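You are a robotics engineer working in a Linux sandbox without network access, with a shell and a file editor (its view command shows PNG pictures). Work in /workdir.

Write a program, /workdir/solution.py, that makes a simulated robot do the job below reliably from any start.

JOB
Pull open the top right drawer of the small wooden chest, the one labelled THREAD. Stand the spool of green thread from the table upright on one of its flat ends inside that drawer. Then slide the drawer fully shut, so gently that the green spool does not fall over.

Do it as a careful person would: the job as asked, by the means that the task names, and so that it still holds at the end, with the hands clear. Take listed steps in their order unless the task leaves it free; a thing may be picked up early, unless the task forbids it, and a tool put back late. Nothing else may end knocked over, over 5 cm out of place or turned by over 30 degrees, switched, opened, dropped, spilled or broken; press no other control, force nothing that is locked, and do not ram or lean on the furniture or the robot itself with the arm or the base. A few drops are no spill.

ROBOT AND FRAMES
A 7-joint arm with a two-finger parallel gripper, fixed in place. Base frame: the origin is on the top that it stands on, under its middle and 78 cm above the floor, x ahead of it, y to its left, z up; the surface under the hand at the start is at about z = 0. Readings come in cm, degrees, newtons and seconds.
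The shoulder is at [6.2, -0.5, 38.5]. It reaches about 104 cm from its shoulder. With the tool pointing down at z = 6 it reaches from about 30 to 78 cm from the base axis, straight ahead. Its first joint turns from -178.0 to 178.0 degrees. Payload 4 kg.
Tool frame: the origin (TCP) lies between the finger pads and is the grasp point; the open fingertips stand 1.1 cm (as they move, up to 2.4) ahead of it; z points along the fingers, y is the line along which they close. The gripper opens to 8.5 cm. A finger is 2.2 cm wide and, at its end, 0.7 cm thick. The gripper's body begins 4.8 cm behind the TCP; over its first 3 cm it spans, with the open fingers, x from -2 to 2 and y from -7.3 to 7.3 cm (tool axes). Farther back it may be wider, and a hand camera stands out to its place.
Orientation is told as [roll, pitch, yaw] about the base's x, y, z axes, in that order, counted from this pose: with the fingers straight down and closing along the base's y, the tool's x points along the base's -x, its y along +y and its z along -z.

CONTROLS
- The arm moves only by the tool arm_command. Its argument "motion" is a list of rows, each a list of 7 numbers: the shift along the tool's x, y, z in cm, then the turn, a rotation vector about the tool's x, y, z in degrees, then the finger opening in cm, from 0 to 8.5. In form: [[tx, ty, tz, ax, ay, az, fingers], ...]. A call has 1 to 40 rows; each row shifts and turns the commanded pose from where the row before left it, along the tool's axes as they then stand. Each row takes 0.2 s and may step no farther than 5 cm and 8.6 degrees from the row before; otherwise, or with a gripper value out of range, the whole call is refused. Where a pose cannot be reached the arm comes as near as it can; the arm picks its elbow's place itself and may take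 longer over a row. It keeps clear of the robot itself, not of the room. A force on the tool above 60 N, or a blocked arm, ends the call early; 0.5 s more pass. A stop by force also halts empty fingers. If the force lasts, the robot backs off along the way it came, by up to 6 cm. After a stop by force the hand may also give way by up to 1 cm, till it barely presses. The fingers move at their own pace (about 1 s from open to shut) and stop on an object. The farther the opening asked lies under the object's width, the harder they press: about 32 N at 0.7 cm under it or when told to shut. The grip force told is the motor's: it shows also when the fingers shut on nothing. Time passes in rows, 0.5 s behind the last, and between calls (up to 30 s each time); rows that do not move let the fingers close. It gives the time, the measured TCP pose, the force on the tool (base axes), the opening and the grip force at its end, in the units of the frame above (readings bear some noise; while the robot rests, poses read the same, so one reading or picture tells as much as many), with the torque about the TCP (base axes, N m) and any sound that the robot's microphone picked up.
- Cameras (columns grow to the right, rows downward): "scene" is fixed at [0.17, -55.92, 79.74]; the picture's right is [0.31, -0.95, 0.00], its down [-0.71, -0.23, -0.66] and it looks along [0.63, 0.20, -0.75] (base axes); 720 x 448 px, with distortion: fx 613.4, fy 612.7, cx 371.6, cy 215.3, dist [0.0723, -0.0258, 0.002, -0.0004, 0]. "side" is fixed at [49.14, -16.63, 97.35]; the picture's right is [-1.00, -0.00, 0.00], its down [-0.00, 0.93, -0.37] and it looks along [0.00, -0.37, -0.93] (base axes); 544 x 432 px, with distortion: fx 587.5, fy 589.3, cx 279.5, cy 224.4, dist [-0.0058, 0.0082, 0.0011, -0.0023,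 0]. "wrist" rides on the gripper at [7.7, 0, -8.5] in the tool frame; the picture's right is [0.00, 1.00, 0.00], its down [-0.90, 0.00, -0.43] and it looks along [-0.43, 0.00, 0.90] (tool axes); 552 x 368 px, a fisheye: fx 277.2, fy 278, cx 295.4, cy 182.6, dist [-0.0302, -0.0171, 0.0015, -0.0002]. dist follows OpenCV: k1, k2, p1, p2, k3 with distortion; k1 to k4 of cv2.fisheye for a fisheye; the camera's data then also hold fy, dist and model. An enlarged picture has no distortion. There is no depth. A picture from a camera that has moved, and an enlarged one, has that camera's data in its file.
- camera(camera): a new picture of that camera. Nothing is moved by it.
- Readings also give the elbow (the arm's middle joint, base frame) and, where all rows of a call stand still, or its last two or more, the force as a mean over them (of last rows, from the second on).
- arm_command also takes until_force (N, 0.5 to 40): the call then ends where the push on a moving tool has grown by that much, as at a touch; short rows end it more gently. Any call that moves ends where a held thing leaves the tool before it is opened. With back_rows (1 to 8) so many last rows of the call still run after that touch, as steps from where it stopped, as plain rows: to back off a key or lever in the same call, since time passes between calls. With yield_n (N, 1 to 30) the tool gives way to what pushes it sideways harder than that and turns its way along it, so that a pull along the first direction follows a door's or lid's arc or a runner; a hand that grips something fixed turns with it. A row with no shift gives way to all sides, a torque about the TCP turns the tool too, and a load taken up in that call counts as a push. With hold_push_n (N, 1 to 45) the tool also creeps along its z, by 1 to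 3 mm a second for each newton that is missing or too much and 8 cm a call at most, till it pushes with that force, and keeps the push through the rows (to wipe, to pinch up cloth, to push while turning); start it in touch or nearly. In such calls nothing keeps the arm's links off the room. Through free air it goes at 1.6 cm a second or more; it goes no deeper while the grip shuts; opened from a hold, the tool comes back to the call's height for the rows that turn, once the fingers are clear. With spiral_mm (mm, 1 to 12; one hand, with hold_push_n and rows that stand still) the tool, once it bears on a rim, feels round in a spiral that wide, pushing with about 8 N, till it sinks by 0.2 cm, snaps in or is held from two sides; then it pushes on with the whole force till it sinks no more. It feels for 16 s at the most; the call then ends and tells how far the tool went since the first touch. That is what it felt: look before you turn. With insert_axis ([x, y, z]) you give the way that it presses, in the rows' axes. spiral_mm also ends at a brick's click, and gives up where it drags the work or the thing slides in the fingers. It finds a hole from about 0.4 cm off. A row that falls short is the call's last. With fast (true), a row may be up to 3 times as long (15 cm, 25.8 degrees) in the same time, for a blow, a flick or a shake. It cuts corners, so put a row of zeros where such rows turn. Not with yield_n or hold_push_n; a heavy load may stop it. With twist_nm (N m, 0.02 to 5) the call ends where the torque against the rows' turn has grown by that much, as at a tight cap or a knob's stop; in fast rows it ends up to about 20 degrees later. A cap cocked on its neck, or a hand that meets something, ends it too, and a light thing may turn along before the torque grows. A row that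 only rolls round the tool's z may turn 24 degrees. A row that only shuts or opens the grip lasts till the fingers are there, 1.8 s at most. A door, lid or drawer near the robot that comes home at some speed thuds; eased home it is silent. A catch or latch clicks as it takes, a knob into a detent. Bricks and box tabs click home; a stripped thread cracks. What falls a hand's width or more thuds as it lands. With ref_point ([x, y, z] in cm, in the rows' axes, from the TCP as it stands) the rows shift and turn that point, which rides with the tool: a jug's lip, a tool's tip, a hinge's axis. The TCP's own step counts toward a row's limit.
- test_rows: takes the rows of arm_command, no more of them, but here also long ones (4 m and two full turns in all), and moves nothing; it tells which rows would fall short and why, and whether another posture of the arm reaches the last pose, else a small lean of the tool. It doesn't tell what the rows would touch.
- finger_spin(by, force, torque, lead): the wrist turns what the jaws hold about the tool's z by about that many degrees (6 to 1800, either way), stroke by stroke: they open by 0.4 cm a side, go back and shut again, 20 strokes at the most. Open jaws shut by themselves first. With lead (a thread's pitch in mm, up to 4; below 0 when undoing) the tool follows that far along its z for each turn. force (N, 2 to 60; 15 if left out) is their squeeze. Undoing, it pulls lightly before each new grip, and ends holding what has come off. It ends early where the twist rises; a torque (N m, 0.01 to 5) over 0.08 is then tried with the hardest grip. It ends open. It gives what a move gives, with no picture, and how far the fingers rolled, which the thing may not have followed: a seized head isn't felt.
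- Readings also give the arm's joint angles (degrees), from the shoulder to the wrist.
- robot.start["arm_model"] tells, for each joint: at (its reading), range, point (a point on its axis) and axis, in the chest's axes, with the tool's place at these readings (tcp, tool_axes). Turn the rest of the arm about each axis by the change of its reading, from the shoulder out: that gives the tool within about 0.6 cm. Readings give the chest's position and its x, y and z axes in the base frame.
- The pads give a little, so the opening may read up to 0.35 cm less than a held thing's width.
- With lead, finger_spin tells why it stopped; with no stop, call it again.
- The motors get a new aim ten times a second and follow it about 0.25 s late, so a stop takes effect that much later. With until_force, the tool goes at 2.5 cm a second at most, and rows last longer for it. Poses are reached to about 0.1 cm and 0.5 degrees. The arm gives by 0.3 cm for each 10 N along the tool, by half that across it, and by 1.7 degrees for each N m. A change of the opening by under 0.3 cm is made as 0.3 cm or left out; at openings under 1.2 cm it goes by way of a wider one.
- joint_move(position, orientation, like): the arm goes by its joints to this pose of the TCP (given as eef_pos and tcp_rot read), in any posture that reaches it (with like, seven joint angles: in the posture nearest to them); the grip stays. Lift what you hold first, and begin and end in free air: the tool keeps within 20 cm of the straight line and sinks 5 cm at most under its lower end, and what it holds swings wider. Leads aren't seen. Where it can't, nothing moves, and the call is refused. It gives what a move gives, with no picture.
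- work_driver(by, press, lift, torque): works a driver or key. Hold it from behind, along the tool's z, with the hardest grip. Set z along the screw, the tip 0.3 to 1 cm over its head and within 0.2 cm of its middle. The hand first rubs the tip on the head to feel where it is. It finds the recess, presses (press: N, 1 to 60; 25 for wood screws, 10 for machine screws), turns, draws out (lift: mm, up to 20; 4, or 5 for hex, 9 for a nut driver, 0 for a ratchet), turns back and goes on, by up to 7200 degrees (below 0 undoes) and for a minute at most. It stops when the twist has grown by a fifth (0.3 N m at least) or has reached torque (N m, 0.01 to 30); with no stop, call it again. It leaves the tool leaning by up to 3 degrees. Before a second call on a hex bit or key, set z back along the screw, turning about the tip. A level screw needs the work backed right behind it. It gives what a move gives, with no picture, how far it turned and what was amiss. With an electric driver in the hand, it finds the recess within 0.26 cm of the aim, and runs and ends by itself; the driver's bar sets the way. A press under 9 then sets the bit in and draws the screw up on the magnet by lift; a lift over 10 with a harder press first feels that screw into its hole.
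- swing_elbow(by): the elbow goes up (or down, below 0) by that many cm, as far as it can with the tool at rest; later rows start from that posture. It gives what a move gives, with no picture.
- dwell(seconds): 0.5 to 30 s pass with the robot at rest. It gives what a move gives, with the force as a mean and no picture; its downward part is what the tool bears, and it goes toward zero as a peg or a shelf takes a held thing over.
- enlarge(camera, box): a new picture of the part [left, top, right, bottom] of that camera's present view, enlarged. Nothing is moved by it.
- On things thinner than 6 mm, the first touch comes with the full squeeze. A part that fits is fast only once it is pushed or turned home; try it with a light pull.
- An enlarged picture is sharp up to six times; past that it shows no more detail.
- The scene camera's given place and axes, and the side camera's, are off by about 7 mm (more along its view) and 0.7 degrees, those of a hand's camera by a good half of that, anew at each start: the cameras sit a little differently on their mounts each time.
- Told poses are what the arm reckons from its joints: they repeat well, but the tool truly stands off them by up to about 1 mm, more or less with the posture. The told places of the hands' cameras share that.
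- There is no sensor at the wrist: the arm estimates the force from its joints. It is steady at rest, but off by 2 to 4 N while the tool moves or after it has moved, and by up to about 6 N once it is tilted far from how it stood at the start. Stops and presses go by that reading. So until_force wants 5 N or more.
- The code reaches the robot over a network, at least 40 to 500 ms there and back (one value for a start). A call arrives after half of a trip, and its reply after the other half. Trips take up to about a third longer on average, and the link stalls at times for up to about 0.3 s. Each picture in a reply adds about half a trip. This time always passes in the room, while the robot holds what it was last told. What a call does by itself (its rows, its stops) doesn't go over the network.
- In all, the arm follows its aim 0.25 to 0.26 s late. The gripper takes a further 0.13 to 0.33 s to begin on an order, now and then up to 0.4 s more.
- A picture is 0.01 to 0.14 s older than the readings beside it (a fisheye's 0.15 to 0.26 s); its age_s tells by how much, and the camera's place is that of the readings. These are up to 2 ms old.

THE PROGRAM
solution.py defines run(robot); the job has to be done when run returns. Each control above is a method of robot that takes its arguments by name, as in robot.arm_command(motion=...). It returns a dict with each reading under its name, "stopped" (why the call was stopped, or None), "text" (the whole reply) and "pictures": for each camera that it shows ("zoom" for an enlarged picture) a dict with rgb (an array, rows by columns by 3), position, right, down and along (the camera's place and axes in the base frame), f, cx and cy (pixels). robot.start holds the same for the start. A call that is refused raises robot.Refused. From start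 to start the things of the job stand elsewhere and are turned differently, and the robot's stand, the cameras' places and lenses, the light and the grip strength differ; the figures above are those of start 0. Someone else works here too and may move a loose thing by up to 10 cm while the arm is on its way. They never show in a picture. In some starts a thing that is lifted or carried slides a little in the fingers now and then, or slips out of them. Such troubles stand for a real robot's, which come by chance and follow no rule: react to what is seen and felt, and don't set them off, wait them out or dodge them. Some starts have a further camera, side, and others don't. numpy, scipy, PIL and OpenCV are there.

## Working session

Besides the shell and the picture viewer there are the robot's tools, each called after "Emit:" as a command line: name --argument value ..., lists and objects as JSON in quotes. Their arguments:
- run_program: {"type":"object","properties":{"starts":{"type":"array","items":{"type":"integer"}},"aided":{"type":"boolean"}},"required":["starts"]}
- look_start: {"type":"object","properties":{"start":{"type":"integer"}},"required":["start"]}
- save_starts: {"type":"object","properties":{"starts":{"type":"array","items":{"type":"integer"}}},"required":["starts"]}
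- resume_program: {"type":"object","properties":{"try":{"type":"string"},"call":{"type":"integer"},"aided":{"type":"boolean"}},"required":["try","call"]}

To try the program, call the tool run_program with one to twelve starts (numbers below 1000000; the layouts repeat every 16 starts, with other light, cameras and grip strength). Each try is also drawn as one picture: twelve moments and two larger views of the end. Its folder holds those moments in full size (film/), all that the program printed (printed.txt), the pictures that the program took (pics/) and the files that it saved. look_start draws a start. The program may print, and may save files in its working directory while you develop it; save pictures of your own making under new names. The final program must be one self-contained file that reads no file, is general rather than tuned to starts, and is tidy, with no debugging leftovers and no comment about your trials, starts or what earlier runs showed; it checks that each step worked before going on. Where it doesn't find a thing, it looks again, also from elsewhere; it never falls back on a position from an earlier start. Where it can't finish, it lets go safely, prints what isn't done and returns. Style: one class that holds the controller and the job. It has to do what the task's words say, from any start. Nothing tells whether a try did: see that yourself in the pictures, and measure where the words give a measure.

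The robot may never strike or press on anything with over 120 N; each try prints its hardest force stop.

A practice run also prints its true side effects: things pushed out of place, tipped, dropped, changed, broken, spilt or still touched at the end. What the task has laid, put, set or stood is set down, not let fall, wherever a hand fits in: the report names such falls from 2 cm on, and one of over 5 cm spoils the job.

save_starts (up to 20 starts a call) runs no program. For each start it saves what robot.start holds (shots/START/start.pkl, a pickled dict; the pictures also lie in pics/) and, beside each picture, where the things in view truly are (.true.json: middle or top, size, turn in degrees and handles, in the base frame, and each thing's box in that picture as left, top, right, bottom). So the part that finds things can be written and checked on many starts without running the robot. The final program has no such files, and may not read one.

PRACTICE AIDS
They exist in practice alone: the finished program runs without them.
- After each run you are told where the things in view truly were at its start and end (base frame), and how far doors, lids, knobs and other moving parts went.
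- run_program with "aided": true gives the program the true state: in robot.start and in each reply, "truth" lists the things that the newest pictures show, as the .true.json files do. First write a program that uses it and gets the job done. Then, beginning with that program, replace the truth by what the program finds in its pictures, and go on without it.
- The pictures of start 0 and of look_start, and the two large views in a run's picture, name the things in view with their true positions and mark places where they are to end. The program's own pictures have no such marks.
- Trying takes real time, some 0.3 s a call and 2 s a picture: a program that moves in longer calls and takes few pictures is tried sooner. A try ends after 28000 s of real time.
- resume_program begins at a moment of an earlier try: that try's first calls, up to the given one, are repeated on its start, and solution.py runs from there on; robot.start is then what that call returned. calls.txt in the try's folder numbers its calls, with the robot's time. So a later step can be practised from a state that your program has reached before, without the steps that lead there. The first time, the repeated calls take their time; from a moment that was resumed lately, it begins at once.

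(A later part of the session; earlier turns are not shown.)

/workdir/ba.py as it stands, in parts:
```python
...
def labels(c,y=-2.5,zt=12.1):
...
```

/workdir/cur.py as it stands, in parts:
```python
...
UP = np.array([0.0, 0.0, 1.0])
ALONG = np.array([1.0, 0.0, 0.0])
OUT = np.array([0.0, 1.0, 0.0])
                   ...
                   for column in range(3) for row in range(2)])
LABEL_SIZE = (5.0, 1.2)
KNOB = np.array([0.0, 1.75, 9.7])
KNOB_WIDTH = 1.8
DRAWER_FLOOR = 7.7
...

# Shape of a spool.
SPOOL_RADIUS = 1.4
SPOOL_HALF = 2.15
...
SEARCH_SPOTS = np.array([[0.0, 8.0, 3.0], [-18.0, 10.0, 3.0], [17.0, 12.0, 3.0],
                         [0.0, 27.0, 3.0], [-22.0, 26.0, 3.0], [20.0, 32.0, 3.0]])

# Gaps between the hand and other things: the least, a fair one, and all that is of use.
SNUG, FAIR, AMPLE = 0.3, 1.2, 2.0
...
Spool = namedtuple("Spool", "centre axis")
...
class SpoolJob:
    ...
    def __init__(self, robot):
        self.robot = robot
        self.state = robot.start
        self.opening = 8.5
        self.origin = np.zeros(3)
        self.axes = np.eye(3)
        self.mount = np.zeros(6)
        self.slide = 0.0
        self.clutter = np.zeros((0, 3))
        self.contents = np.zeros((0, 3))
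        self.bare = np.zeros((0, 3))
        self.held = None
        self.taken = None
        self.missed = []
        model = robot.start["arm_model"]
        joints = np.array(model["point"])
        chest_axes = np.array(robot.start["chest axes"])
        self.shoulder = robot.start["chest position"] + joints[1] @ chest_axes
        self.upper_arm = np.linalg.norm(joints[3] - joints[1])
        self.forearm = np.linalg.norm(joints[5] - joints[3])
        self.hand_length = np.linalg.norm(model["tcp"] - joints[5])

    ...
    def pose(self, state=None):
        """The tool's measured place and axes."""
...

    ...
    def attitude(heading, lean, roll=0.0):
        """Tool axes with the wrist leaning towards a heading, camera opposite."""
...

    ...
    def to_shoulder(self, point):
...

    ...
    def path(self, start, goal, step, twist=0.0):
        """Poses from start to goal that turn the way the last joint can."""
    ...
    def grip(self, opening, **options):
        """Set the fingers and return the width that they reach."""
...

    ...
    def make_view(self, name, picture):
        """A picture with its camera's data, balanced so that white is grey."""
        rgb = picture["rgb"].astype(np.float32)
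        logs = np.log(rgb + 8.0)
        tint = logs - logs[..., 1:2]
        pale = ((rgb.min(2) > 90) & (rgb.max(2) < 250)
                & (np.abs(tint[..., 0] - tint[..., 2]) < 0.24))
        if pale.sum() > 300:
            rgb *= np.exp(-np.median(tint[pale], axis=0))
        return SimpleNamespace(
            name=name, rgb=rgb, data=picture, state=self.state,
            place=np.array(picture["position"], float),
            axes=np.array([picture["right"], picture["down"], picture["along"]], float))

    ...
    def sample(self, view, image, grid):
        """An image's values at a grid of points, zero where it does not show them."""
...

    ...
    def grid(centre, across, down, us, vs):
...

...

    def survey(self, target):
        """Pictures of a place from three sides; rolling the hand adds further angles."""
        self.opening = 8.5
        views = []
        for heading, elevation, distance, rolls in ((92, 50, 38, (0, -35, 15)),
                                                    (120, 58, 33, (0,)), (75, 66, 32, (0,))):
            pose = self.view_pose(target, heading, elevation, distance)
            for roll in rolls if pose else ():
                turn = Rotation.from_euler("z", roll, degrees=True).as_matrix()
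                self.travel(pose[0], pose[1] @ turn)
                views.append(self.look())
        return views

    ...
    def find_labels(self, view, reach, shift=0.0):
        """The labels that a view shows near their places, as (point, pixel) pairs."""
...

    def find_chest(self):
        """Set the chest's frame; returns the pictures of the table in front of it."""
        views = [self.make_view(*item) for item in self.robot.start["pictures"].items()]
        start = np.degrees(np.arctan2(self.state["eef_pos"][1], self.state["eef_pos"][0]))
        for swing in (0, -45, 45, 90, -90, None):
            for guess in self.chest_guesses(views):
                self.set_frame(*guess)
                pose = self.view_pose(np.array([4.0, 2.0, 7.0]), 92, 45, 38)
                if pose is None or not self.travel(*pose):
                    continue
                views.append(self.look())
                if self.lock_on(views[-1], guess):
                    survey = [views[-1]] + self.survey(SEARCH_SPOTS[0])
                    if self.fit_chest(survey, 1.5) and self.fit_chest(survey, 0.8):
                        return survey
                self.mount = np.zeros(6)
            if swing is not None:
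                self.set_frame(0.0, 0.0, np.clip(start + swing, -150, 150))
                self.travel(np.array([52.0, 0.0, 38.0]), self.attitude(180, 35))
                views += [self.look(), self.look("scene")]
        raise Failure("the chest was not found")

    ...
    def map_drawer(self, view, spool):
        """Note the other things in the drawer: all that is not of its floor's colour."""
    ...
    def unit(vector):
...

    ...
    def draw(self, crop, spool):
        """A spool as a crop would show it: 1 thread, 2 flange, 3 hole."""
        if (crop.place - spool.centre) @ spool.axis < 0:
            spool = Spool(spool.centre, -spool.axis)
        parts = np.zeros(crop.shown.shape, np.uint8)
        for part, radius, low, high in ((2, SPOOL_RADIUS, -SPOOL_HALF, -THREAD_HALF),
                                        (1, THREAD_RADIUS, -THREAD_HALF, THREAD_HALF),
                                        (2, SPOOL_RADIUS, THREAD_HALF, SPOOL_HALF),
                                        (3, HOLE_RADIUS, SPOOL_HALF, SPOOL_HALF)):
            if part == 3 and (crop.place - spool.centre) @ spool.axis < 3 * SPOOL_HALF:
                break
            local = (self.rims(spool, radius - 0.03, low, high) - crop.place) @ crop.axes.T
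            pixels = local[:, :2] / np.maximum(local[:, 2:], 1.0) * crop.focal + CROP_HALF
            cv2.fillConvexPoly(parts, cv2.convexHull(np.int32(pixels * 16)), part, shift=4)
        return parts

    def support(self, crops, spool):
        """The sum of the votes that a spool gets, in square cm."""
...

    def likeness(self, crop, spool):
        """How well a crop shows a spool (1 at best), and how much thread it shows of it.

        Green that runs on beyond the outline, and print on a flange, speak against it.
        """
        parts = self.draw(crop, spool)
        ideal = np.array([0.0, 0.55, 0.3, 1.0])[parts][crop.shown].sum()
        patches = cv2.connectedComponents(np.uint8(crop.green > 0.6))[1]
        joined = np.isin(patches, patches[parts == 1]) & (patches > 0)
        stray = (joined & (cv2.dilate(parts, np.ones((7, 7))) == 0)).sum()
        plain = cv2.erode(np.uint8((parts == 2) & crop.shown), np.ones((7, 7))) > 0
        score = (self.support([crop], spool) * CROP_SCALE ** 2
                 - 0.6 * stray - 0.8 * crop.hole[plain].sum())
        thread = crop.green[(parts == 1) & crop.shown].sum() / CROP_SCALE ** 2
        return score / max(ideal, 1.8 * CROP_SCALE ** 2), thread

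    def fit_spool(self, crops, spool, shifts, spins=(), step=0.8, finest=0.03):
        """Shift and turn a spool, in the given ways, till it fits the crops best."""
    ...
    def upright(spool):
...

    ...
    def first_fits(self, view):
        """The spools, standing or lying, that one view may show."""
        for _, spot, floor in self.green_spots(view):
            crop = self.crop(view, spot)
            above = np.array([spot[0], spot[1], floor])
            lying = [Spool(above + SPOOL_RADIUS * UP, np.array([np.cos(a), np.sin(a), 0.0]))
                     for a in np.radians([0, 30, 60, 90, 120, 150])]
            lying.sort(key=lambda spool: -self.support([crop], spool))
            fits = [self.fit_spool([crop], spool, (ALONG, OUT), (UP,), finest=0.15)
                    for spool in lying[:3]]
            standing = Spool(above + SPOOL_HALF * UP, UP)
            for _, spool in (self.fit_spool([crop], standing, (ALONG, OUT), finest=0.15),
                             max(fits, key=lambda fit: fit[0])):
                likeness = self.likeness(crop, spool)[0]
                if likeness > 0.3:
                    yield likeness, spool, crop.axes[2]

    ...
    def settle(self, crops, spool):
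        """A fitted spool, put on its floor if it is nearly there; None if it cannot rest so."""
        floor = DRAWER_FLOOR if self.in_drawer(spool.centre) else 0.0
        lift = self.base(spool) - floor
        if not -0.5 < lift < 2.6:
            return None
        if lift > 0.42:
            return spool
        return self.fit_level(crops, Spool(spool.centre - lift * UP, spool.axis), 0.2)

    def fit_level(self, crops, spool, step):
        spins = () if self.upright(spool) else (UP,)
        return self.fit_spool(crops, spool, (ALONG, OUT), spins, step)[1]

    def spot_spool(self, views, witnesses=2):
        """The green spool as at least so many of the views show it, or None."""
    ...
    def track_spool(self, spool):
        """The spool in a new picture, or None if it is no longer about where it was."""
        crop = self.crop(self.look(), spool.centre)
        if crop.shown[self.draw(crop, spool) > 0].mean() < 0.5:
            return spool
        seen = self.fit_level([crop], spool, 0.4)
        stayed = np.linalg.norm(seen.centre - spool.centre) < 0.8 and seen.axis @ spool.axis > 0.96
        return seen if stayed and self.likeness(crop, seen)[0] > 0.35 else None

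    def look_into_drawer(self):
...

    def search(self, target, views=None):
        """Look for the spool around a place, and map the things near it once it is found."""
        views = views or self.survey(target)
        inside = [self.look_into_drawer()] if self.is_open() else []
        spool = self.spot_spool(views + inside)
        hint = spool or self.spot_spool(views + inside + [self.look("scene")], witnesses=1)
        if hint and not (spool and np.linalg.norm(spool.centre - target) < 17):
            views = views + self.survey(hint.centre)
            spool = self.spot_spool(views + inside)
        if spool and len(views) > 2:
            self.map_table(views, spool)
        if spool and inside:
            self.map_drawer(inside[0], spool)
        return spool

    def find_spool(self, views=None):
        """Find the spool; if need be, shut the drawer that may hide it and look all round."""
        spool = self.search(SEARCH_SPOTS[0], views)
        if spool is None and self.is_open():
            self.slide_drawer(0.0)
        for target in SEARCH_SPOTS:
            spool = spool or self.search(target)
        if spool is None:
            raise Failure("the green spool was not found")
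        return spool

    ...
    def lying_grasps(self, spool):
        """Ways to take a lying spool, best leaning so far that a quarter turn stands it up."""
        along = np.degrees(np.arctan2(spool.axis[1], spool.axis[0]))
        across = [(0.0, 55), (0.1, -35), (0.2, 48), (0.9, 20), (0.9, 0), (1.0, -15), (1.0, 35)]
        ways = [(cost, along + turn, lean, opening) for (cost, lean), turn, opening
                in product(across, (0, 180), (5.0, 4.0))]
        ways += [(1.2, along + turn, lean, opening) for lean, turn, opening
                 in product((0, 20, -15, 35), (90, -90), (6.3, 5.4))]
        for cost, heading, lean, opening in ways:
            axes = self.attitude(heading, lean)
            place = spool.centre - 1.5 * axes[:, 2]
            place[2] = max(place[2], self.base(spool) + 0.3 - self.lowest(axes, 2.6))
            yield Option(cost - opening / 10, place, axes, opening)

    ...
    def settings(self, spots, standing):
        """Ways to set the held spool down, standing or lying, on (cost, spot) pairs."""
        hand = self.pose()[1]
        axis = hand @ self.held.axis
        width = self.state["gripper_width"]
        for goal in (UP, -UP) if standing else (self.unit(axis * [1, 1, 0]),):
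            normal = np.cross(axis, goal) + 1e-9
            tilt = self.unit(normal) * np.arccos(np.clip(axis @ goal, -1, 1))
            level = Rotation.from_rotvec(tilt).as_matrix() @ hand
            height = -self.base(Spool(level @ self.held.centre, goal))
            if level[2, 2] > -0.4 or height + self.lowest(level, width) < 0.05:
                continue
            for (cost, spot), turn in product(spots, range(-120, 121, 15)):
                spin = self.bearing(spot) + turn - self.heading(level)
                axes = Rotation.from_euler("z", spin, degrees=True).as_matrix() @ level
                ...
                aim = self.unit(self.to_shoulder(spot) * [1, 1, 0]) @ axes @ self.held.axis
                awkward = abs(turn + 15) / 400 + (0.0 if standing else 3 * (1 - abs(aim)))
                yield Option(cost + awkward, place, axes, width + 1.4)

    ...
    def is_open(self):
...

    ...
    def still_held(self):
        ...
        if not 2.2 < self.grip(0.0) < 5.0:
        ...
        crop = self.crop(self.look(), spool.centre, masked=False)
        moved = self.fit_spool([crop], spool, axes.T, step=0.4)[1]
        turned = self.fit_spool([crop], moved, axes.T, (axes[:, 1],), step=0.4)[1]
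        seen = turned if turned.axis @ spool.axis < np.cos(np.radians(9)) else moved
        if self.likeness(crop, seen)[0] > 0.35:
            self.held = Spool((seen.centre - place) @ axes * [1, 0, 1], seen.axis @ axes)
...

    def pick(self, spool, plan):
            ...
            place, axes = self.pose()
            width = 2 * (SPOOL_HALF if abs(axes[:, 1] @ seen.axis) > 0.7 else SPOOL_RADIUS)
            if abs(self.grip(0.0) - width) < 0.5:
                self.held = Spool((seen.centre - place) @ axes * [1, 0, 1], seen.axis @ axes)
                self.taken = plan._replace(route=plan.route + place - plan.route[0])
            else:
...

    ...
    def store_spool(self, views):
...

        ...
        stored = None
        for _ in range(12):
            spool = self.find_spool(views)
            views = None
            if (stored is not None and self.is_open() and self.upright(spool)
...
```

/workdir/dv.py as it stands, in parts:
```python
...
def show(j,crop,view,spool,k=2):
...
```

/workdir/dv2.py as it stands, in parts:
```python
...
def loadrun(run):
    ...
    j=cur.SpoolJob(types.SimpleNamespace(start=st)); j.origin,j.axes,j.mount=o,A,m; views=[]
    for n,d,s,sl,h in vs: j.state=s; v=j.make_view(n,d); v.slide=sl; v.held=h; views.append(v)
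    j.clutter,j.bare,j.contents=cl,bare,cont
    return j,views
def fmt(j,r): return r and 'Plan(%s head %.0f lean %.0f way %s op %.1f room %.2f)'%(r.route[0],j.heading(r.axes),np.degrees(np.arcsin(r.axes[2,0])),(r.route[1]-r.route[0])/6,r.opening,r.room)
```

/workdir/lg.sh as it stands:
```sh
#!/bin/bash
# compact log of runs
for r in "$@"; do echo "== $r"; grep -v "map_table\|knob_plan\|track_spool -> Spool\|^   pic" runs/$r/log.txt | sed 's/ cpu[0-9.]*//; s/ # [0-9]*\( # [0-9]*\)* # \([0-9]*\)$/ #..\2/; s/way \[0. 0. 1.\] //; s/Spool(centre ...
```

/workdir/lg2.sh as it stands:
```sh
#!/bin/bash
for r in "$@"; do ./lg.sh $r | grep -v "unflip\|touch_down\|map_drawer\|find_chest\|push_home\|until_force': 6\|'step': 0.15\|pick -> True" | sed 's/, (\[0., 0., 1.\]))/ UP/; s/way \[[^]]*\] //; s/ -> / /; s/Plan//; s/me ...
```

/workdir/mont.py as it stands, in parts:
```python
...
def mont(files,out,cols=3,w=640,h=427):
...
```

```bash
cd /workdir && python3 - <<'E'
def sub(f,a,b):
    s=open(f).read(); assert s.count(a)==1,(f,a,s.count(a)); open(f,'w').write(s.replace(a,b))
sub('src/a_head.py','''LABEL_SIZE = (5.0, 1.2)
''','''LABEL_SIZE = (5.0, 1.2)
LABEL_TINT = np.array([0.04, 0.0, -0.05])
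''')
sub('src/a_head.py','''        self.mount = np.zeros(6)
''','''        self.mount = np.zeros(6)
        self.cast = None
''')
sub('src/a_head.py','''        self.missed = []
''','''        self.missed = []
        self.hole_up = True
''')
sub('src/a_head.py','''# Shape of a spool.
''','''# Shape of a spool. Its axis points to the end that has the hole.
''')
sub('src/c_cam.py','''        if pale.sum() > 300:
''','''        if name == "wrist" and self.cast is not None:
            rgb *= np.exp(-self.cast)
        elif pale.sum() > 300:
''')
sub('src/d_chest.py','''    def find_chest(self):''','''    def balance_on_labels(self, view):
        """Fix the hand camera's colour balance by the cream paper of the labels."""
        us, vs = np.linspace(-2.2, 2.2, 45), np.linspace(-0.4, 0.4, 9)
        faces = np.concatenate([self.grid(label, ALONG, UP, us, vs)
                                for label, _ in self.find_labels(view, 1.0)])
        logs = np.log(self.sample(view, view.data["rgb"], faces).reshape(-1, 3) + 8.0)
        paper = logs[logs[:, 2] >= np.percentile(logs[:, 2], 60)]
        self.cast = np.median(paper - paper[:, 1:2], axis=0) - LABEL_TINT

    def find_chest(self):''')
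sub('src/d_chest.py','''                    survey = [views[-1]] + self.survey(SEARCH_SPOTS[0])
''','''                    self.balance_on_labels(views[-1])
                    survey = [self.make_view("wrist", views[-1].data), *self.survey(SEARCH_SPOTS[0])]
''')
sub('src/f_spool.py','''        if (crop.place - spool.centre) @ spool.axis < 0:
            spool = Spool(spool.centre, -spool.axis)
''','''        facing = (crop.place - spool.centre) @ spool.axis
        if facing < 0:
            spool = Spool(spool.centre, -spool.axis)
''')
sub('src/f_spool.py','''            if part == 3 and (crop.place - spool.centre) @ spool.axis < 3 * SPOOL_HALF:''','''            if part == 3 and facing < 3 * SPOOL_HALF:''')
sub('src/f_spool.py','''    def likeness(self, crop, spool):''','''    def orient(self, crops, spool):
        """The spool, turned end for end if the crops show its hole at the other end."""
        other = Spool(spool.centre, -spool.axis)
        return other if self.support(crops, other) > self.support(crops, spool) + 0.1 else spool

    def likeness(self, crop, spool):''')
sub('src/f_spool.py','np.radians([0, 30, 60, 90, 120, 150])]','np.radians(range(0, 360, 30))]')
sub('src/f_spool.py','for spool in lying[:3]]','for spool in lying[:4]]')
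sub('src/f_spool.py','''        return self.fit_spool(crops, spool, (ALONG, OUT), spins, step)[1]
''','''        fits = [self.fit_spool(crops, Spool(spool.centre, way * spool.axis), (ALONG, OUT), spins, step)
                for way in (1, -1)]
        return fits[int(fits[1][0] > fits[0][0] + 0.1)][1]
''')
sub('src/f_spool.py','''    def orient(self, crops, spool):
        """The spool, turned end for end if the crops show its hole at the other end."""
        other = Spool(spool.centre, -spool.axis)
        return other if self.support(crops, other) > self.support(crops, spool) + 0.1 else spool

''','')
sub('src/f_spool.py','''    def fit_level(self, crops, spool, step):
''','''    def fit_level(self, crops, spool, step):
        """Fit a spool at its height; it is turned end for end if its hole says so."""
''')
sub('src/f_spool.py','''        if lift > 0.42:
            return spool
        return self.fit_level(crops, Spool(spool.centre - lift * UP, spool.axis), 0.2)
''','''        drop = lift if lift < 0.42 else 0.0
        return self.fit_level(crops, Spool(spool.centre - drop * UP, spool.axis), 0.2)
''')
sub('src/f_spool.py','''        stayed = np.linalg.norm(seen.centre - spool.centre) < 0.8 and seen.axis @ spool.axis > 0.96
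        return seen if stayed and self.likeness(crop, seen)[0] > 0.35 else None
''','''        likeness, thread = self.likeness(crop, seen)
        if not self.upright(spool) and thread < 1.5:
            return spool if likeness > 0.2 else None
        stayed = (np.linalg.norm(seen.centre - spool.centre) < 0.8
                  and abs(seen.axis @ spool.axis) > 0.96)
        return seen if stayed and likeness > 0.35 else None
''')
sub('src/g_plan.py','''        """Ways to take a lying spool, best leaning so far that a quarter turn stands it up."""
        along = np.degrees(np.arctan2(spool.axis[1], spool.axis[0]))
        across = [(0.0, 55), (0.1, -35), (0.2, 48), (0.9, 20), (0.9, 0), (1.0, -15), (1.0, 35)]
        ways = [(cost, along + turn, lean, opening) for (cost, lean), turn, opening
                in product(across, (0, 180), (5.0, 4.0))]
        ways += [(1.2, along + turn, lean, opening) for lean, turn, opening
                 in product((0, 20, -15, 35), (90, -90), (6.3, 5.4))]
        for cost, heading, lean, opening in ways:
            axes = self.attitude(heading, lean)
''','''        """Ways to take a lying spool, best leaning so far that a quarter turn stands it hole up."""
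        along = np.degrees(np.arctan2(spool.axis[1], spool.axis[0]))
        across = [(0.0, 0, 55), (0.1, 180, -35), (0.2, 0, 48)]
        across += [(0.9 + abs(lean - 10) / 150, turn, lean)
                   for turn, lean in product((0, 180), (0, 20, -15, 35, 55, -35))]
        ways = [(*way, opening) for way, opening in product(across, (5.0, 4.0))]
        ways += product([1.2], (90, -90), (0, 20, -15, 35), (6.3, 5.4))
        for cost, turn, lean, opening in ways:
            axes = self.attitude(along + turn, lean)
''')
sub('src/g_plan.py','''        for goal in (UP, -UP) if standing else (self.unit(axis * [1, 1, 0]),):
''','''        ends = (UP,) if self.hole_up and abs(axis[2]) < 0.7 else (UP, -UP)
        for goal in ends if standing else (self.unit(axis * [1, 1, 0]),):
''')
sub('src/g_plan.py','3 * (1 - abs(aim)))','3 * (1 - aim))')
sub('src/g_plan.py','''        """Ways to set the held spool down, standing or lying, on (cost, spot) pairs."""''','''        """Ways to set the held spool on (cost, spot) pairs: standing, or lying hole to the robot."""''')
sub('src/h_steps.py','''        for _ in range(12):
            spool = self.find_spool(views)
''','''        for attempt in range(14):
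            self.hole_up = attempt < 8
            spool = self.find_spool(views)
''')
sub('src/h_steps.py','''            width = 2 * (SPOOL_HALF if abs(axes[:, 1] @ seen.axis) > 0.7 else SPOOL_RADIUS)
            if abs(self.grip(0.0) - width) < 0.5:
                self.held = Spool((seen.centre - place) @ axes * [1, 0, 1], seen.axis @ axes)
''','''            axis = seen.axis @ axes
            width, kept = (SPOOL_HALF, [0, 1, 0]) if abs(axis[1]) > 0.7 else (SPOOL_RADIUS, [1, 0, 1])
            if abs(self.grip(0.0) - 2 * width) < 0.5:
                self.held = Spool((seen.centre - place) @ axes * [1, 0, 1], self.unit(axis * kept))
''')
s=open('dv2.py').read()
s=s.replace("    for n,d,s,sl,h in vs: j.state=s;","    for n,d,s,sl,h in vs:\n        j.state=s\n        if j.cast is None and len(j.find_labels(j.make_view(n,d),1.0))>4: j.balance_on_labels(j.make_view(n,d))\n       ")
open('dv2.py','w').write(s)
E
./build.sh empty.py cur.py; cat > t6.py <<'E'
from dv2 import *
import os
rows=[]
for run in sorted(os.listdir('runs')):
    if not os.path.exists(f'runs/{run}/views.pkl') or run<'009' or run[:3]=='010': continue
    j,v=loadrun(run)
    for k,x in enumerate(v):
        if x.held is None: continue
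        h=cur.Spool(*x.held); place,axes=j.pose(x.state); sp=cur.Spool(place+axes@h.centre,axes@h.axis)
        crop=j.crop(x,sp.centre,masked=False); a,m=j.fit_spool([crop],sp,axes.T,step=.4); b,t=j.fit_spool([crop],m,axes.T,(axes[:,1],),step=.4)
        rows.append((b-a,run[4:],k,np.degrees(np.arcsin(h.axis[0])),np.degrees(np.arccos(min(1,t.axis@sp.axis))),np.linalg.norm(m.centre-sp.centre),j.likeness(crop,m)[0],a))
rows.sort(reverse=True); print(len(rows),'min likeness',min(r[6] for r in rows),'max shift',max(r[5] for r in rows))
for r in rows[:8]: print('gain %.2f %s #%d lean %.0f turn %.0f shift %.2f like %.2f sup %.1f'%r)
j,v=loadrun('011_start33'); s=cur.Spool(np.array([-4.55,15.57,2.15]),cur.UP)
for k in (7,16,17,30,36,42,48,54,60):
    x=v[k]; j.slide=x.slide; j.look=lambda:x; print(k,j.track_spool(s) is not None,end='; ')
j,v=loadrun('011_start42'); print(j.spot_spool(v[9:14]),j.spot_spool(v[17:22]),j.spot_spool(v[27:32]))
E
python3 t6.py
```

```text
40 min likeness 0.5110759748515175 max shift 1.2579745625409084
gain 0.61 start42 #25 lean 41 turn 14 shift 1.26 like 0.79 sup 4.1
gain 0.32 start31 #22 lean 12 turn 3 shift 0.00 like 0.82 sup 3.5
gain 0.24 start17 #32 lean 20 turn 3 shift 0.05 like 0.79 sup 3.0
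gain 0.22 start31 #21 lean 12 turn 3 shift 0.23 like 0.80 sup 3.7
gain 0.19 start17 #31 lean 20 turn 3 shift 0.07 like 0.83 sup 3.1
gain 0.18 start45 #22 lean 20 turn 2 shift 0.10 like 0.83 sup 3.2
gain 0.18 start25 #38 lean 20 turn 2 shift 0.05 like 0.83 sup 3.2
gain 0.17 start25 #9 lean 20 turn 2 shift 0.07 like 0.88 sup 3.4
7 False; 16 True; 17 True; 30 True; 36 True; 42 True; 48 True; 54 True; 60 True; Spool(centre=array([-10.47,   2.99,   1.4 ]), axis=array([-0.97,  0.23,  0.  ])) Spool(centre=array([-10.52,   2.96,   1.4 ]), axis=array([-0.97,  0.23,  0.  ])) Spool(centre=array([-10.16,  15.72,   2.15]), axis=array([-0., -0., -1.]))
```

```bash
cd /workdir && cat > t7.py <<'E'
from dv2 import *
j,v=loadrun('011_start42'); s=cur.Spool(np.array([-10.5,2.97,1.4]),np.array([-.973,.23,0])); ims=[]
for ks in ((14,15,16),(22,23,24)):
    t=s
    for k in ks:
        x=v[k]; j.slide=x.slide; j.look=lambda:x; t=t and j.track_spool(t); print(k,t)
        if k>20 and t: ims.append(show(j,j.crop(x,t.centre),x,t))
x=v[25]; place,axes=j.pose(x.state); ax=j.pose(v[24].state); h=cur.Spool((t.centre-ax[0])@ax[1]*[1,0,1],j.unit(t.axis@ax[1]*[1,0,1])); print(h)
sp=cur.Spool(place+axes@h.centre,axes@h.axis)
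crop=j.crop(x,sp.centre,masked=False); a,m=j.fit_spool([crop],sp,axes.T,step=.4); b,t=j.fit_spool([crop],m,axes.T,(axes[:,1],),step=.4)
print(j.support([crop],sp),a,b,(m.centre-place)@axes,(t.centre-place)@axes,t.axis@axes); ims+=[show(j,crop,x,q) for q in (sp,m,t)]
mont(ims,'view/m.jpg',6,226,226)
E
python3 t7.py
```

```text
14 Spool(centre=array([-10.25,   3.28,   1.4 ]), axis=array([ 0.93, -0.37,  0.  ]))
15 Spool(centre=array([-9.88,  3.21,  1.4 ]), axis=array([ 0.93, -0.37,  0.  ]))
16 Spool(centre=array([-9.88,  3.21,  1.4 ]), axis=array([ 0.93, -0.37,  0.  ]))
22 Spool(centre=array([-10.52,   3.24,   1.4 ]), axis=array([-0.93,  0.36,  0.  ]))
23 Spool(centre=array([-10.53,   3.21,   1.4 ]), axis=array([-0.93,  0.37,  0.  ]))
24 Spool(centre=array([-10.52,   3.24,   1.4 ]), axis=array([-0.93,  0.36,  0.  ]))
Spool(centre=array([-0.22,  0.  ,  1.68]), axis=array([-0.67, -0.  , -0.75]))
2.8375654 3.9439654 4.7884274 [-0.42  0.4   2.08] [-0.83  0.3   2.38] [-0.42 -0.   -0.91]
```

View /workdir/view/m.jpg

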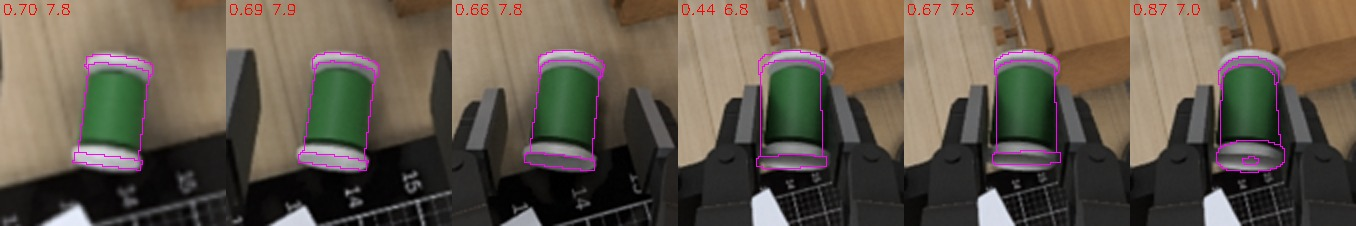

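```bash
cd /workdir && python3 - <<'E'
def sub(f,a,b):
    s=open(f).read(); assert s.count(a)==1,(f,a,s.count(a)); open(f,'w').write(s.replace(a,b))
sub('src/a_head.py','''# Gaps between the hand''','''# Where to take pictures of a place from: heading, elevation, distance and rolls of the hand.
STATIONS = ((92, 50, 38, (0, -35, 15)), (120, 58, 33, (0,)), (75, 66, 32, (0,)))

# Gaps between the hand''')
sub('src/c_cam.py','''    def survey(self, target):
        """Pictures of a place from three sides; rolling the hand adds further angles."""''','''    def survey(self, target, stations=STATIONS):
        """Pictures of a place from several sides; rolling the hand adds further angles."""''')
sub('src/c_cam.py','''in ((92, 50, 38, (0, -35, 15)),
                                                    (120, 58, 33, (0,)), (75, 66, 32, (0,))):''','in stations:')
sub('src/f_spool.py','''        if spool and len(views) > 2:
''','''        if spool and not self.upright(spool):
            near_end = spool.axis * np.sign(spool.axis @ self.to_shoulder(spool.centre))
            heading = np.degrees(np.arctan2(near_end[1], near_end[0]))
            inside += self.survey(spool.centre, [(heading, 50, 30, (0,))])
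            spool = self.spot_spool(views + inside)
        if spool and len(views) > 2:
''')
sub('src/f_spool.py','''        if spool and inside:
            self.map_drawer(inside[0], spool)''','''        if spool and self.is_open():
            self.map_drawer(inside[0], spool)''')
s=open('src/f_spool.py').read(); i=s.index('    def search('); k=s.index('    def find_spool(')
open('src/f_spool.py','w').write(s[:i]+s[i:k].replace('inside','extra')+s[k:])
sub('src/h_steps.py','''        moved = self.fit_spool([crop], spool, axes.T, step=0.4)[1]
        turned = self.fit_spool([crop], moved, axes.T, (axes[:, 1],), step=0.4)[1]
        seen = turned if turned.axis @ spool.axis < np.cos(np.radians(9)) else moved
''','''        shifts = (spool.axis, *crop.axes[:2])
        plain, moved = self.fit_spool([crop], spool, shifts, step=0.4)
        better, turned = self.fit_spool([crop], moved, shifts, (axes[:, 1],), step=0.4)
        tilted = better > plain + 0.35 and turned.axis @ spool.axis < np.cos(np.radians(7))
        seen = turned if tilted else moved
''')
E
./build.sh empty.py cur.py; ./build.sh dev4.py; python3 -c "import solution"; ./lg2.sh 011_start43 | grep -A9 DROP | cut -c1-100;  ./lg2.sh 011_start45 | sed -n 4,9p
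```

```text
DROP at [-0.15 4.19 19.52] None
100s still_held False None #..15
125s spot_spool ([-0.06, 3.96, 9.85]) UP 
125s plan_grasp ([-0.1 4.4 13.39] head 95 lean 16 op 3.9 room 1.89) # 18
144s still_held True ([-0.69, 0. , 3.55]), ([ 0.28, 0.01, -0.96]))
144s plan_in_drawer ([-0.07 5.2 13.45] head 106 lean 16 op 4.2 room 1.58) # 22
149s still_held True ([-0.69, 0. , 3.6 ]), ([ 0.28, 0.01, -0.96]))
164s release [0.08 4.82 9.76] #..26
188s spot_spool ([-0.05, 4.86, 9.85]) UP 
216s slide True 0.00
SCENARIO ('rim', 0, 0)
19s plan_grasp ([ 4.34 11.98 5.69] head -86 lean 16 op 3.9 room 1.93) # 6
50s still_held True ([-0.53, 0. , 3.68]), ([ 0.27, -0. , -0.96]))
50s plan_on_table ([-8.89 16.27 5.84] head 71 lean 16 op 4.2 room 2.00) # 10
58s still_held True ([-0.53, 0. , 3.63]), ([ 0.27, -0. , -0.96]))
77s release [-8.99 15.82 2.09] #..15
```

Emit:
run_program --starts '[33,35,38]'

```text
start 33: the program ran to its end; ended at 914 s after 452 calls; force stops 0; side effects: green thread tipped; picture: runs/012_start33/film.png
truly, at the start (base frame, cm): thread drawer middle [52.7, -64.6, 9.1], slid to 0.0 (shut 0.0, open 10.5); thread spool middle [42.6, -43.5, 2.2], turned 124.0 degrees; love stamp middle [37.7, -26.8, 0.8], turned 180.0 degrees; thank you stamp middle [36.9, -25.0, 0.8], turned 180.0 degrees; wish stamp middle [40.1, -32.6, 0.8], turned 180.0 degrees; sage ink lid middle [48.5, -32.0, 1.3], turned -175.0 degrees; clear stamp sheet middle [36.7, -30.8, 0.6], turned -156.0 degrees; second dandelion stamp middle [33.8, -28.0, 0.8], turned 180.0 degrees; big dandelion stamp middle [31.9, -27.9, 0.8], turned 180.0 degrees; sage ink pad middle [48.5, -32.0, 0.8], turned -175.0 degrees; blank black card middle [48.5, -21.5, 0.0], its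 own corners [[52.4, -18.0, 0.0], [44.2, -18.4, 0.0], [44.6, -25.0, 0.0], [52.8, -24.6, 0.0]], 100% lying open; puffball stamp middle [33.2, -33.3, 0.8], turned 180.0 degrees; ink blending tool middle [53.0, -41.5, 3.4], turned 180.0 degrees; coral ink lid middle [60.0, -32.0, 1.3], turned 176.0 degrees; flower mug sticker middle [26.8, -39.2, 0.8], turned -180.0 degrees; coral ink pad middle [60.0, -32.0, 0.8], turned 176.0 degrees
truly, at the end (base frame, cm): thread drawer middle [52.7, -64.6, 9.1], slid to 0.0 (shut 0.0, open 10.5); thread spool middle [71.5, -27.4, 1.4], turned -97.0 degrees; thread drawer top [52.7, -66.4, 7.7], turned -180.0 degrees; sage ink lid middle [48.5, -32.0, 1.3], turned -175.0 degrees; coral ink lid middle [60.0, -32.0, 1.3], turned 176.0 degrees; glue stick middle [60.0, -42.0, 4.9], turned -180.0 degrees; sage ink pad middle [48.5, -32.0, 0.8], turned -175.0 degrees; coral ink pad middle [60.0, -32.0, 0.8], turned 176.0 degrees; ink blending tool middle [53.0, -41.5, 3.4], turned 180.0 degrees; blank black card middle [48.5, -21.5, 0.0], its own corners [[52.4, -18.0, 0.0], [44.2, -18.4, 0.0], [44.6, -25.0, 0.0], [52.8, -24.6, 0.0]], 100% lying open; blank cream card middle [60.0, -21.5, 0.0], its own corners [[64.7, -18.5, 0.0], [55.7, -17.9, 0.0], [55.3, -24.5, 0.0], [64.3, -25.1, 0.0]], 100% lying open; wish stamp middle [40.1, -32.6, 0.8], turned 180.0 degrees; love stamp middle [37.7, -26.8, 0.8], turned 180.0 degrees; thanks wood stamp middle [71.0, -30.6, 1.3], turned -176.0 degrees; clear stamp sheet middle [36.7, -30.8, 0.6], turned -156.0 degrees; thank you stamp middle [36.9, -25.0, 0.8], turned 180.0 degrees
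truly, parts that move: thread drawer slides from 0 (shut) to 105 (open) mm: 0 at the start, 0 to 97.9 on the way, 0 at the end; clips drawer slides from 0 (shut) to 105 (open) mm: 0 at the start, 0 to 0 on the way, 0 at the end; spare drawer slides from 0 (shut) to 105 (open) mm: 0 at the start, 0 to 0 on the way, 0 at the end; tags drawer slides from 0 (shut) to 105 (open) mm: 0 at the start, 0 to 0 on the way, 0 at the end; buttons drawer slides from 0 (shut) to 105 (open) mm: 0 at the start, 0 to 0 on the way, 0 at the end; peg jaw turns from 0 (shut) to 9 (open) degrees: -0 at the start, -0 to -0 on the way, -0 at the end; peg jaw turns from 0 (shut) to 9 (open) degrees: -0 at the start, -0 to -0 on the way, -0 at the end
Not done: opening the drawer, standing the green spool in it and shutting it (the green spool could not be stood in the drawer).

start 35: the program ran to its end; ended at 273 s after 137 calls; force stops 0; side effects: none; picture: runs/012_start35/film.png
truly, at the start (base frame, cm): thread drawer middle [-4.9, -86.5, 9.1], slid to 0.0 (shut 0.0, open 10.5); thread spool middle [1.4, -73.5, 2.2], turned 144.0 degrees; thread drawer top [-6.2, -87.8, 7.7], turned 135.0 degrees; right clip middle [-23.1, -31.3, 3.6], turned to 96.0 degrees (shut 0.0, open 95.0); left clip middle [-13.4, -35.1, 4.2], turned to 62.0 degrees (shut 0.0, open 95.0); champagne powder tub middle [-18.2, -33.2, 2.7], turned 158.0 degrees; black birthday card middle [-21.9, -46.0, 0.6], its own corners [[-17.2, -43.8, 0.6], [-25.1, -41.9, 0.6], [-26.7, -48.3, 0.6], [-18.7, -50.2, 0.6]], 100% lying open; buttons tub left clip middle [-41.0, -50.9, 4.1], turned to -0.0 degrees (shut 0.0, open 95.0); flower mug sticker middle [-5.2, -50.3, 0.8], turned 135.0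 degrees; champagne tub lid middle [-27.2, -20.3, 1.2], turned 151.0 degrees; green dandelion panel middle [-6.3, -53.2, 0.7], its own corners [[0.3, -51.3, 0.7], [-5.5, -46.3, 0.7], [-12.9, -55.0, 0.7], [-7.1, -60.0, 0.7]], 100% lying open; buttons tub lid middle [-43.8, -53.7, 3.9], turned -135.0 degrees; floral paper panel middle [-6.1, -53.2, 0.7], its own corners [[2.0, -51.0, 0.6], [-5.9, -44.8, 0.6], [-14.2, -55.3, 0.7], [-6.3, -61.5, 0.7]], 100% lying open; buttons clip tub middle [-43.8, -53.7, 2.1], turned -135.0 degrees; white card layer middle [-7.8, -59.9, 0.6], its own corners [[0.4, -56.5, 0.7], [-9.0, -51.2, 0.6], [-15.9, -63.4, 0.6], [-6.6, -68.7, 0.6]], 100% lying open; spare tub left clip middle [-50.9, -41.0, 4.1], turned to -0.0 degrees (shut 0.0, open 95.0)
truly, at the end (base frame, cm): thread drawer middle [-4.9, -86.5, 9.1], slid to 0.0 (shut 0.0, open 10.5); thread spool middle [-4.9, -86.8, 9.9], turned 37.0 degrees; glue stick middle [16.3, -75.7, 4.9], turned 135.0 degrees; clips drawer middle [4.2, -95.5, 9.1], slid to 0.0 (shut 0.0, open 10.5); ink blending tool middle [11.7, -70.4, 3.4], turned 135.0 degrees; spare drawer middle [-4.9, -86.5, 2.5], slid to 0.0 (shut 0.0, open 10.5); tags drawer middle [4.2, -95.5, 2.5], slid to 0.0 (shut 0.0, open 10.5); sage ink lid middle [15.2, -60.5, 1.3], turned 140.0 degrees; pen pot middle [-19.8, -78.5, 4.9], turned 135.0 degrees; coral ink lid middle [23.3, -68.6, 1.3], turned 131.0 degrees; sage ink pad middle [15.2, -60.5, 0.8], turned 140.0 degrees; white card layer middle [-7.8, -59.9, 0.6], its own corners [[0.4, -56.5, 0.7], [-9.0, -51.2, 0.6], [-15.9, -63.4, 0.6], [-6.6, -68.7, 0.6]], 100% lying open; coral ink pad middle [23.3, -68.6, 0.8], turned 131.0 degrees; buttons drawer middle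 [13.2, -104.6, 9.1], slid to 0.0 (shut 0.0, open 10.5); marker pen middle [27.2, -86.0, 0.9], turned 130.0 degrees; large ivory card sheet middle [21.0, -94.3, 0.0], its own corners [[33.6, -96.9, 0.0], [18.3, -81.7, 0.0], [8.4, -91.6, 0.0], [23.7, -106.8, 0.0]], 100% lying open
truly, parts that move: thread drawer slides from 0 (shut) to 105 (open) mm: 0 at the start, 0 to 97.6 on the way, 0 at the end; right clip turns from 0 (shut) to 95 (open) degrees: 96 at the start, 96 to 96 on the way, 96 at the end; left clip turns from 0 (shut) to 95 (open) degrees: 62 at the start, 62 to 62 on the way, 62 at the end; buttons tub left clip turns from 0 (shut) to 95 (open) degrees: -0 at the start, -0 to -0 on the way, -0 at the end; spare tub left clip turns from 0 (shut) to 95 (open) degrees: -0 at the start, -0 to -0 on the way, -0 at the end; spare drawer slides from 0 (shut) to 105 (open) mm: 0 at the start, 0 to 0 on the way, 0 at the end; clips drawer slides from 0 (shut) to 105 (open) mm: 0 at the start, 0 to 0 on the way, 0 at the end; tags drawer slides from 0 (shut) to 105 (open) mm: 0 at the start, 0 to 0 on the way, 0 at the end
The green spool stands in the THREAD drawer, and the drawer is shut.

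start 38: the program ran to its end; ended at 674 s after 331 calls; force stops 0; side effects: green thread tipped; green thread was dropped, not set down; picture: runs/012_start38/film.png
truly, at the start (base frame, cm): thread drawer middle [-4.9, -79.4, 9.1], slid to 0.0 (shut 0.0, open 10.5); thread spool middle [1.7, -65.2, 2.2], turned -93.0 degrees; sage ink lid middle [15.2, -53.4, 1.3], turned 140.0 degrees; sage ink pad middle [15.2, -53.4, 0.8], turned 140.0 degrees; blank black card middle [22.6, -46.0, 0.0], its own corners [[27.9, -46.3, 0.0], [21.8, -40.8, 0.0], [17.4, -45.7, 0.0], [23.5, -51.2, 0.0]], 100% lying open; coral ink lid middle [23.3, -61.5, 1.3], turned 131.0 degrees; hello stamp middle [10.8, -44.5, 0.8], turned 135.0 degrees; coral ink pad middle [23.3, -61.5, 0.8], turned 131.0 degrees; wish stamp middle [8.9, -47.8, 0.8], turned 135.0 degrees; blank cream card middle [30.8, -54.1, 0.0], its own corners [[36.2, -55.3, 0.0], [30.3, -48.5, 0.0], [25.3, -52.9, 0.0], [31.2, -59.7, 0.0]], 100% lying open; love stamp middle [11.3, -42.1, 0.8], turned 135.0 degrees; ink blending tool middle [11.7, -63.3, 3.4], turned 135.0 degrees; thank you stamp middle [12.0, -40.3, 0.8], turned 135.0 degrees; glue stick middle [16.3, -68.6, 4.9], turned 135.0 degrees; clear stamp sheet middle [7.7, -44.2, 0.6], turned 159.0 degrees; second dandelion stamp middle [7.7, -40.1, 0.8], turned 135.0 degrees
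truly, at the end (base frame, cm): thread drawer middle [-4.9, -79.4, 9.1], slid to -0.0 (shut 0.0, open 10.5); thread spool middle [-5.5, -69.2, 1.4], turned 78.0 degrees; pink tape roll middle [-26.5, -63.3, 0.7], turned 135.0 degrees; pen pot middle [-19.8, -71.4, 4.9], turned 135.0 degrees; white tape roll middle [-32.9, -56.9, 0.7], turned 135.0 degrees; white card layer middle [-7.8, -52.9, 0.6], its own corners [[0.4, -49.5, 0.7], [-9.0, -44.1, 0.6], [-15.9, -56.3, 0.6], [-6.6, -61.6, 0.6]], 100% lying open; black birthday card middle [-21.9, -39.0, 0.6], its own corners [[-17.2, -36.7, 0.6], [-25.1, -34.8, 0.6], [-26.7, -41.2, 0.6], [-18.7, -43.1, 0.6]], 100% lying open; green dandelion panel middle [-6.3, -46.1, 0.7], its own corners [[0.3, -44.3, 0.7], [-5.5, -39.3, 0.7], [-12.9, -47.9, 0.7], [-7.1, -52.9, 0.7]], 100% lying open; floral paper panel middle [-6.1, -46.1, 0.7], its own corners [[2.0, -44.0, 0.6], [-5.9, -37.8, 0.6], [-14.2, -48.3, 0.7], [-6.3, -54.4, 0.7]], 100% lying open; buttons tub left clip middle [-41.0, -43.8, 4.1], turned to -0.0 degrees (shut 0.0, open 95.0); flower mug sticker middle [-5.2, -43.2, 0.8], turned 135.0 degrees; buttons tub lid middle [-43.8, -46.7, 3.9], turned -135.0 degrees; buttons tub right clip middle [-46.7, -49.5, 4.1], turned to -0.0 degrees (shut 0.0, open 95.0); buttons clip tub middle [-43.8, -46.7, 2.1], turned -135.0 degrees; left clip middle [-13.4, -28.0, 4.2], turned to 62.0 degrees (shut 0.0, open 95.0); spare drawer middle [-4.9, -79.4, 2.5], slid to 0.0 (shut 0.0, open 10.5)
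truly, parts that move: thread drawer slides from 0 (shut) to 105 (open) mm: 0 at the start, 0 to 97.8 on the way, -0 at the end; spare drawer slides from 0 (shut) to 105 (open) mm: 0 at the start, 0 to 0 on the way, 0 at the end; clips drawer slides from 0 (shut) to 105 (open) mm: 0 at the start, 0 to 0 on the way, 0 at the end; tags drawer slides from 0 (shut) to 105 (open) mm: 0 at the start, 0 to 0 on the way, 0 at the end; buttons drawer slides from 0 (shut) to 105 (open) mm: 0 at the start, 0 to 0 on the way, 0 at the end; buttons tub left clip turns from 0 (shut) to 95 (open) degrees: -0 at the start, -0 to -0 on the way, -0 at the end; buttons tub right clip turns from 0 (shut) to 95 (open) degrees: -0 at the start, -0 to -0 on the way, -0 at the end; left clip turns from 0 (shut) to 95 (open) degrees: 62 at the start, 62 to 62 on the way, 62 at the end
Not done: opening the drawer, standing the green spool in it and shutting it (the green spool could not be stood in the drawer).
```

```bash
cd /workdir; ./lg2.sh 012_start38 | grep -A22 DROP | cut -c1-105; ./lg2.sh 012_start33 | grep -A12 DROP | cut -c1-105; ./lg2.sh 012_start35 | grep -A4 DROP | cut -c1-105
```

```text
DROP at [-9.04 15.87 19.51] None
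149s still_held False None
149s pick False #..24
171s spot_spool None # 27
171s spot_spool ([-7.39, 1.18, 1.4 ]), ([0.86, 0.5 , 0. ])) #..32
190s spot_spool None 
216s slide True 0.00 #..37
236s spot_spool ([-7.7 , 0.95, 1.4 ]), ([-0.83, -0.56, 0. ])) # 39
245s spot_spool ([-7.66, 1.08, 1.4 ]), ([-0.81, -0.59, 0. ])) 
245s plan_grasp None #..43
275s spot_spool ([-7.67, 1.02, 1.4 ]), ([-0.81, -0.58, 0. ])) # 45
284s spot_spool ([-7.66, 1.07, 1.4 ]), ([-0.81, -0.58, 0. ])) 
284s plan_grasp None #..49
312s spot_spool ([-7.67, 1.03, 1.4 ]), ([-0.81, -0.59, 0. ])) # 51
322s spot_spool ([-7.65, 1.1 , 1.4 ]), ([-0.8, -0.6, 0. ])) 
322s plan_grasp None #..55
350s spot_spool ([-7.7 , 0.99, 1.4 ]), ([-0.82, -0.57, 0. ])) # 57
359s spot_spool ([-7.61, 1.1 , 1.4 ]), ([-0.81, -0.58, 0. ])) 
359s plan_grasp None #..61
386s spot_spool ([-7.69, 1. , 1.4 ]), ([-0.82, -0.57, 0. ])) # 63
395s spot_spool ([-7.68, 1.07, 1.4 ]), ([-0.82, -0.57, 0. ])) 
395s plan_grasp None #..67
422s spot_spool ([-7.67, 1. , 1.4 ]), ([-0.82, -0.57, 0. ])) # 69
DROP at [-12.84 5.89 8.33] None
121s still_held False None
121s pick False #..24
142s spot_spool ([-1.03, 5.41, 1.4 ]), ([ 1. , -0.04, 0. ])) # 25
150s spot_spool ([-1.04, 5.46, 1.4 ]), ([ 0.99, -0.15, 0. ])) 
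150s plan_grasp None 
150s plan_grasp ([-0.91 6.31 2.93] head 81 lean 35 op 6.3 room 1.04) 
183s slide True 0.00 #..31
199s spot_spool ([-1.1 , 5.47, 1.4 ]), ([ 1. , -0.02, 0. ])) # 32
208s spot_spool ([-1.04, 5.46, 1.4 ]), ([ 1. , -0.02, 0. ])) 
208s plan_grasp ([-1.02 6.32 2.93] head 89 lean 35 op 6.3 room 1.00) # 33
239s still_held True ([-0.36, -0. , 1.69]), ([ 0., -1., 0.]))
239s plan_on_table ([-9.18 16.97 2.99] head -167 lean 35 op 5.7 room 2.00) # 37
DROP at [-0.46 7.03 14.48] None
166s still_held False None #..27
184s spot_spool ([1.45, 5.81, 9.85]) UP 
184s plan_grasp ([ 1.4 6.46 13.31] head 94 lean 24 op 3.9 room 0.87) # 28
205s still_held True ([-0.8, 0. , 3.3]), ([ 0.41, -0. , -0.91]))
```

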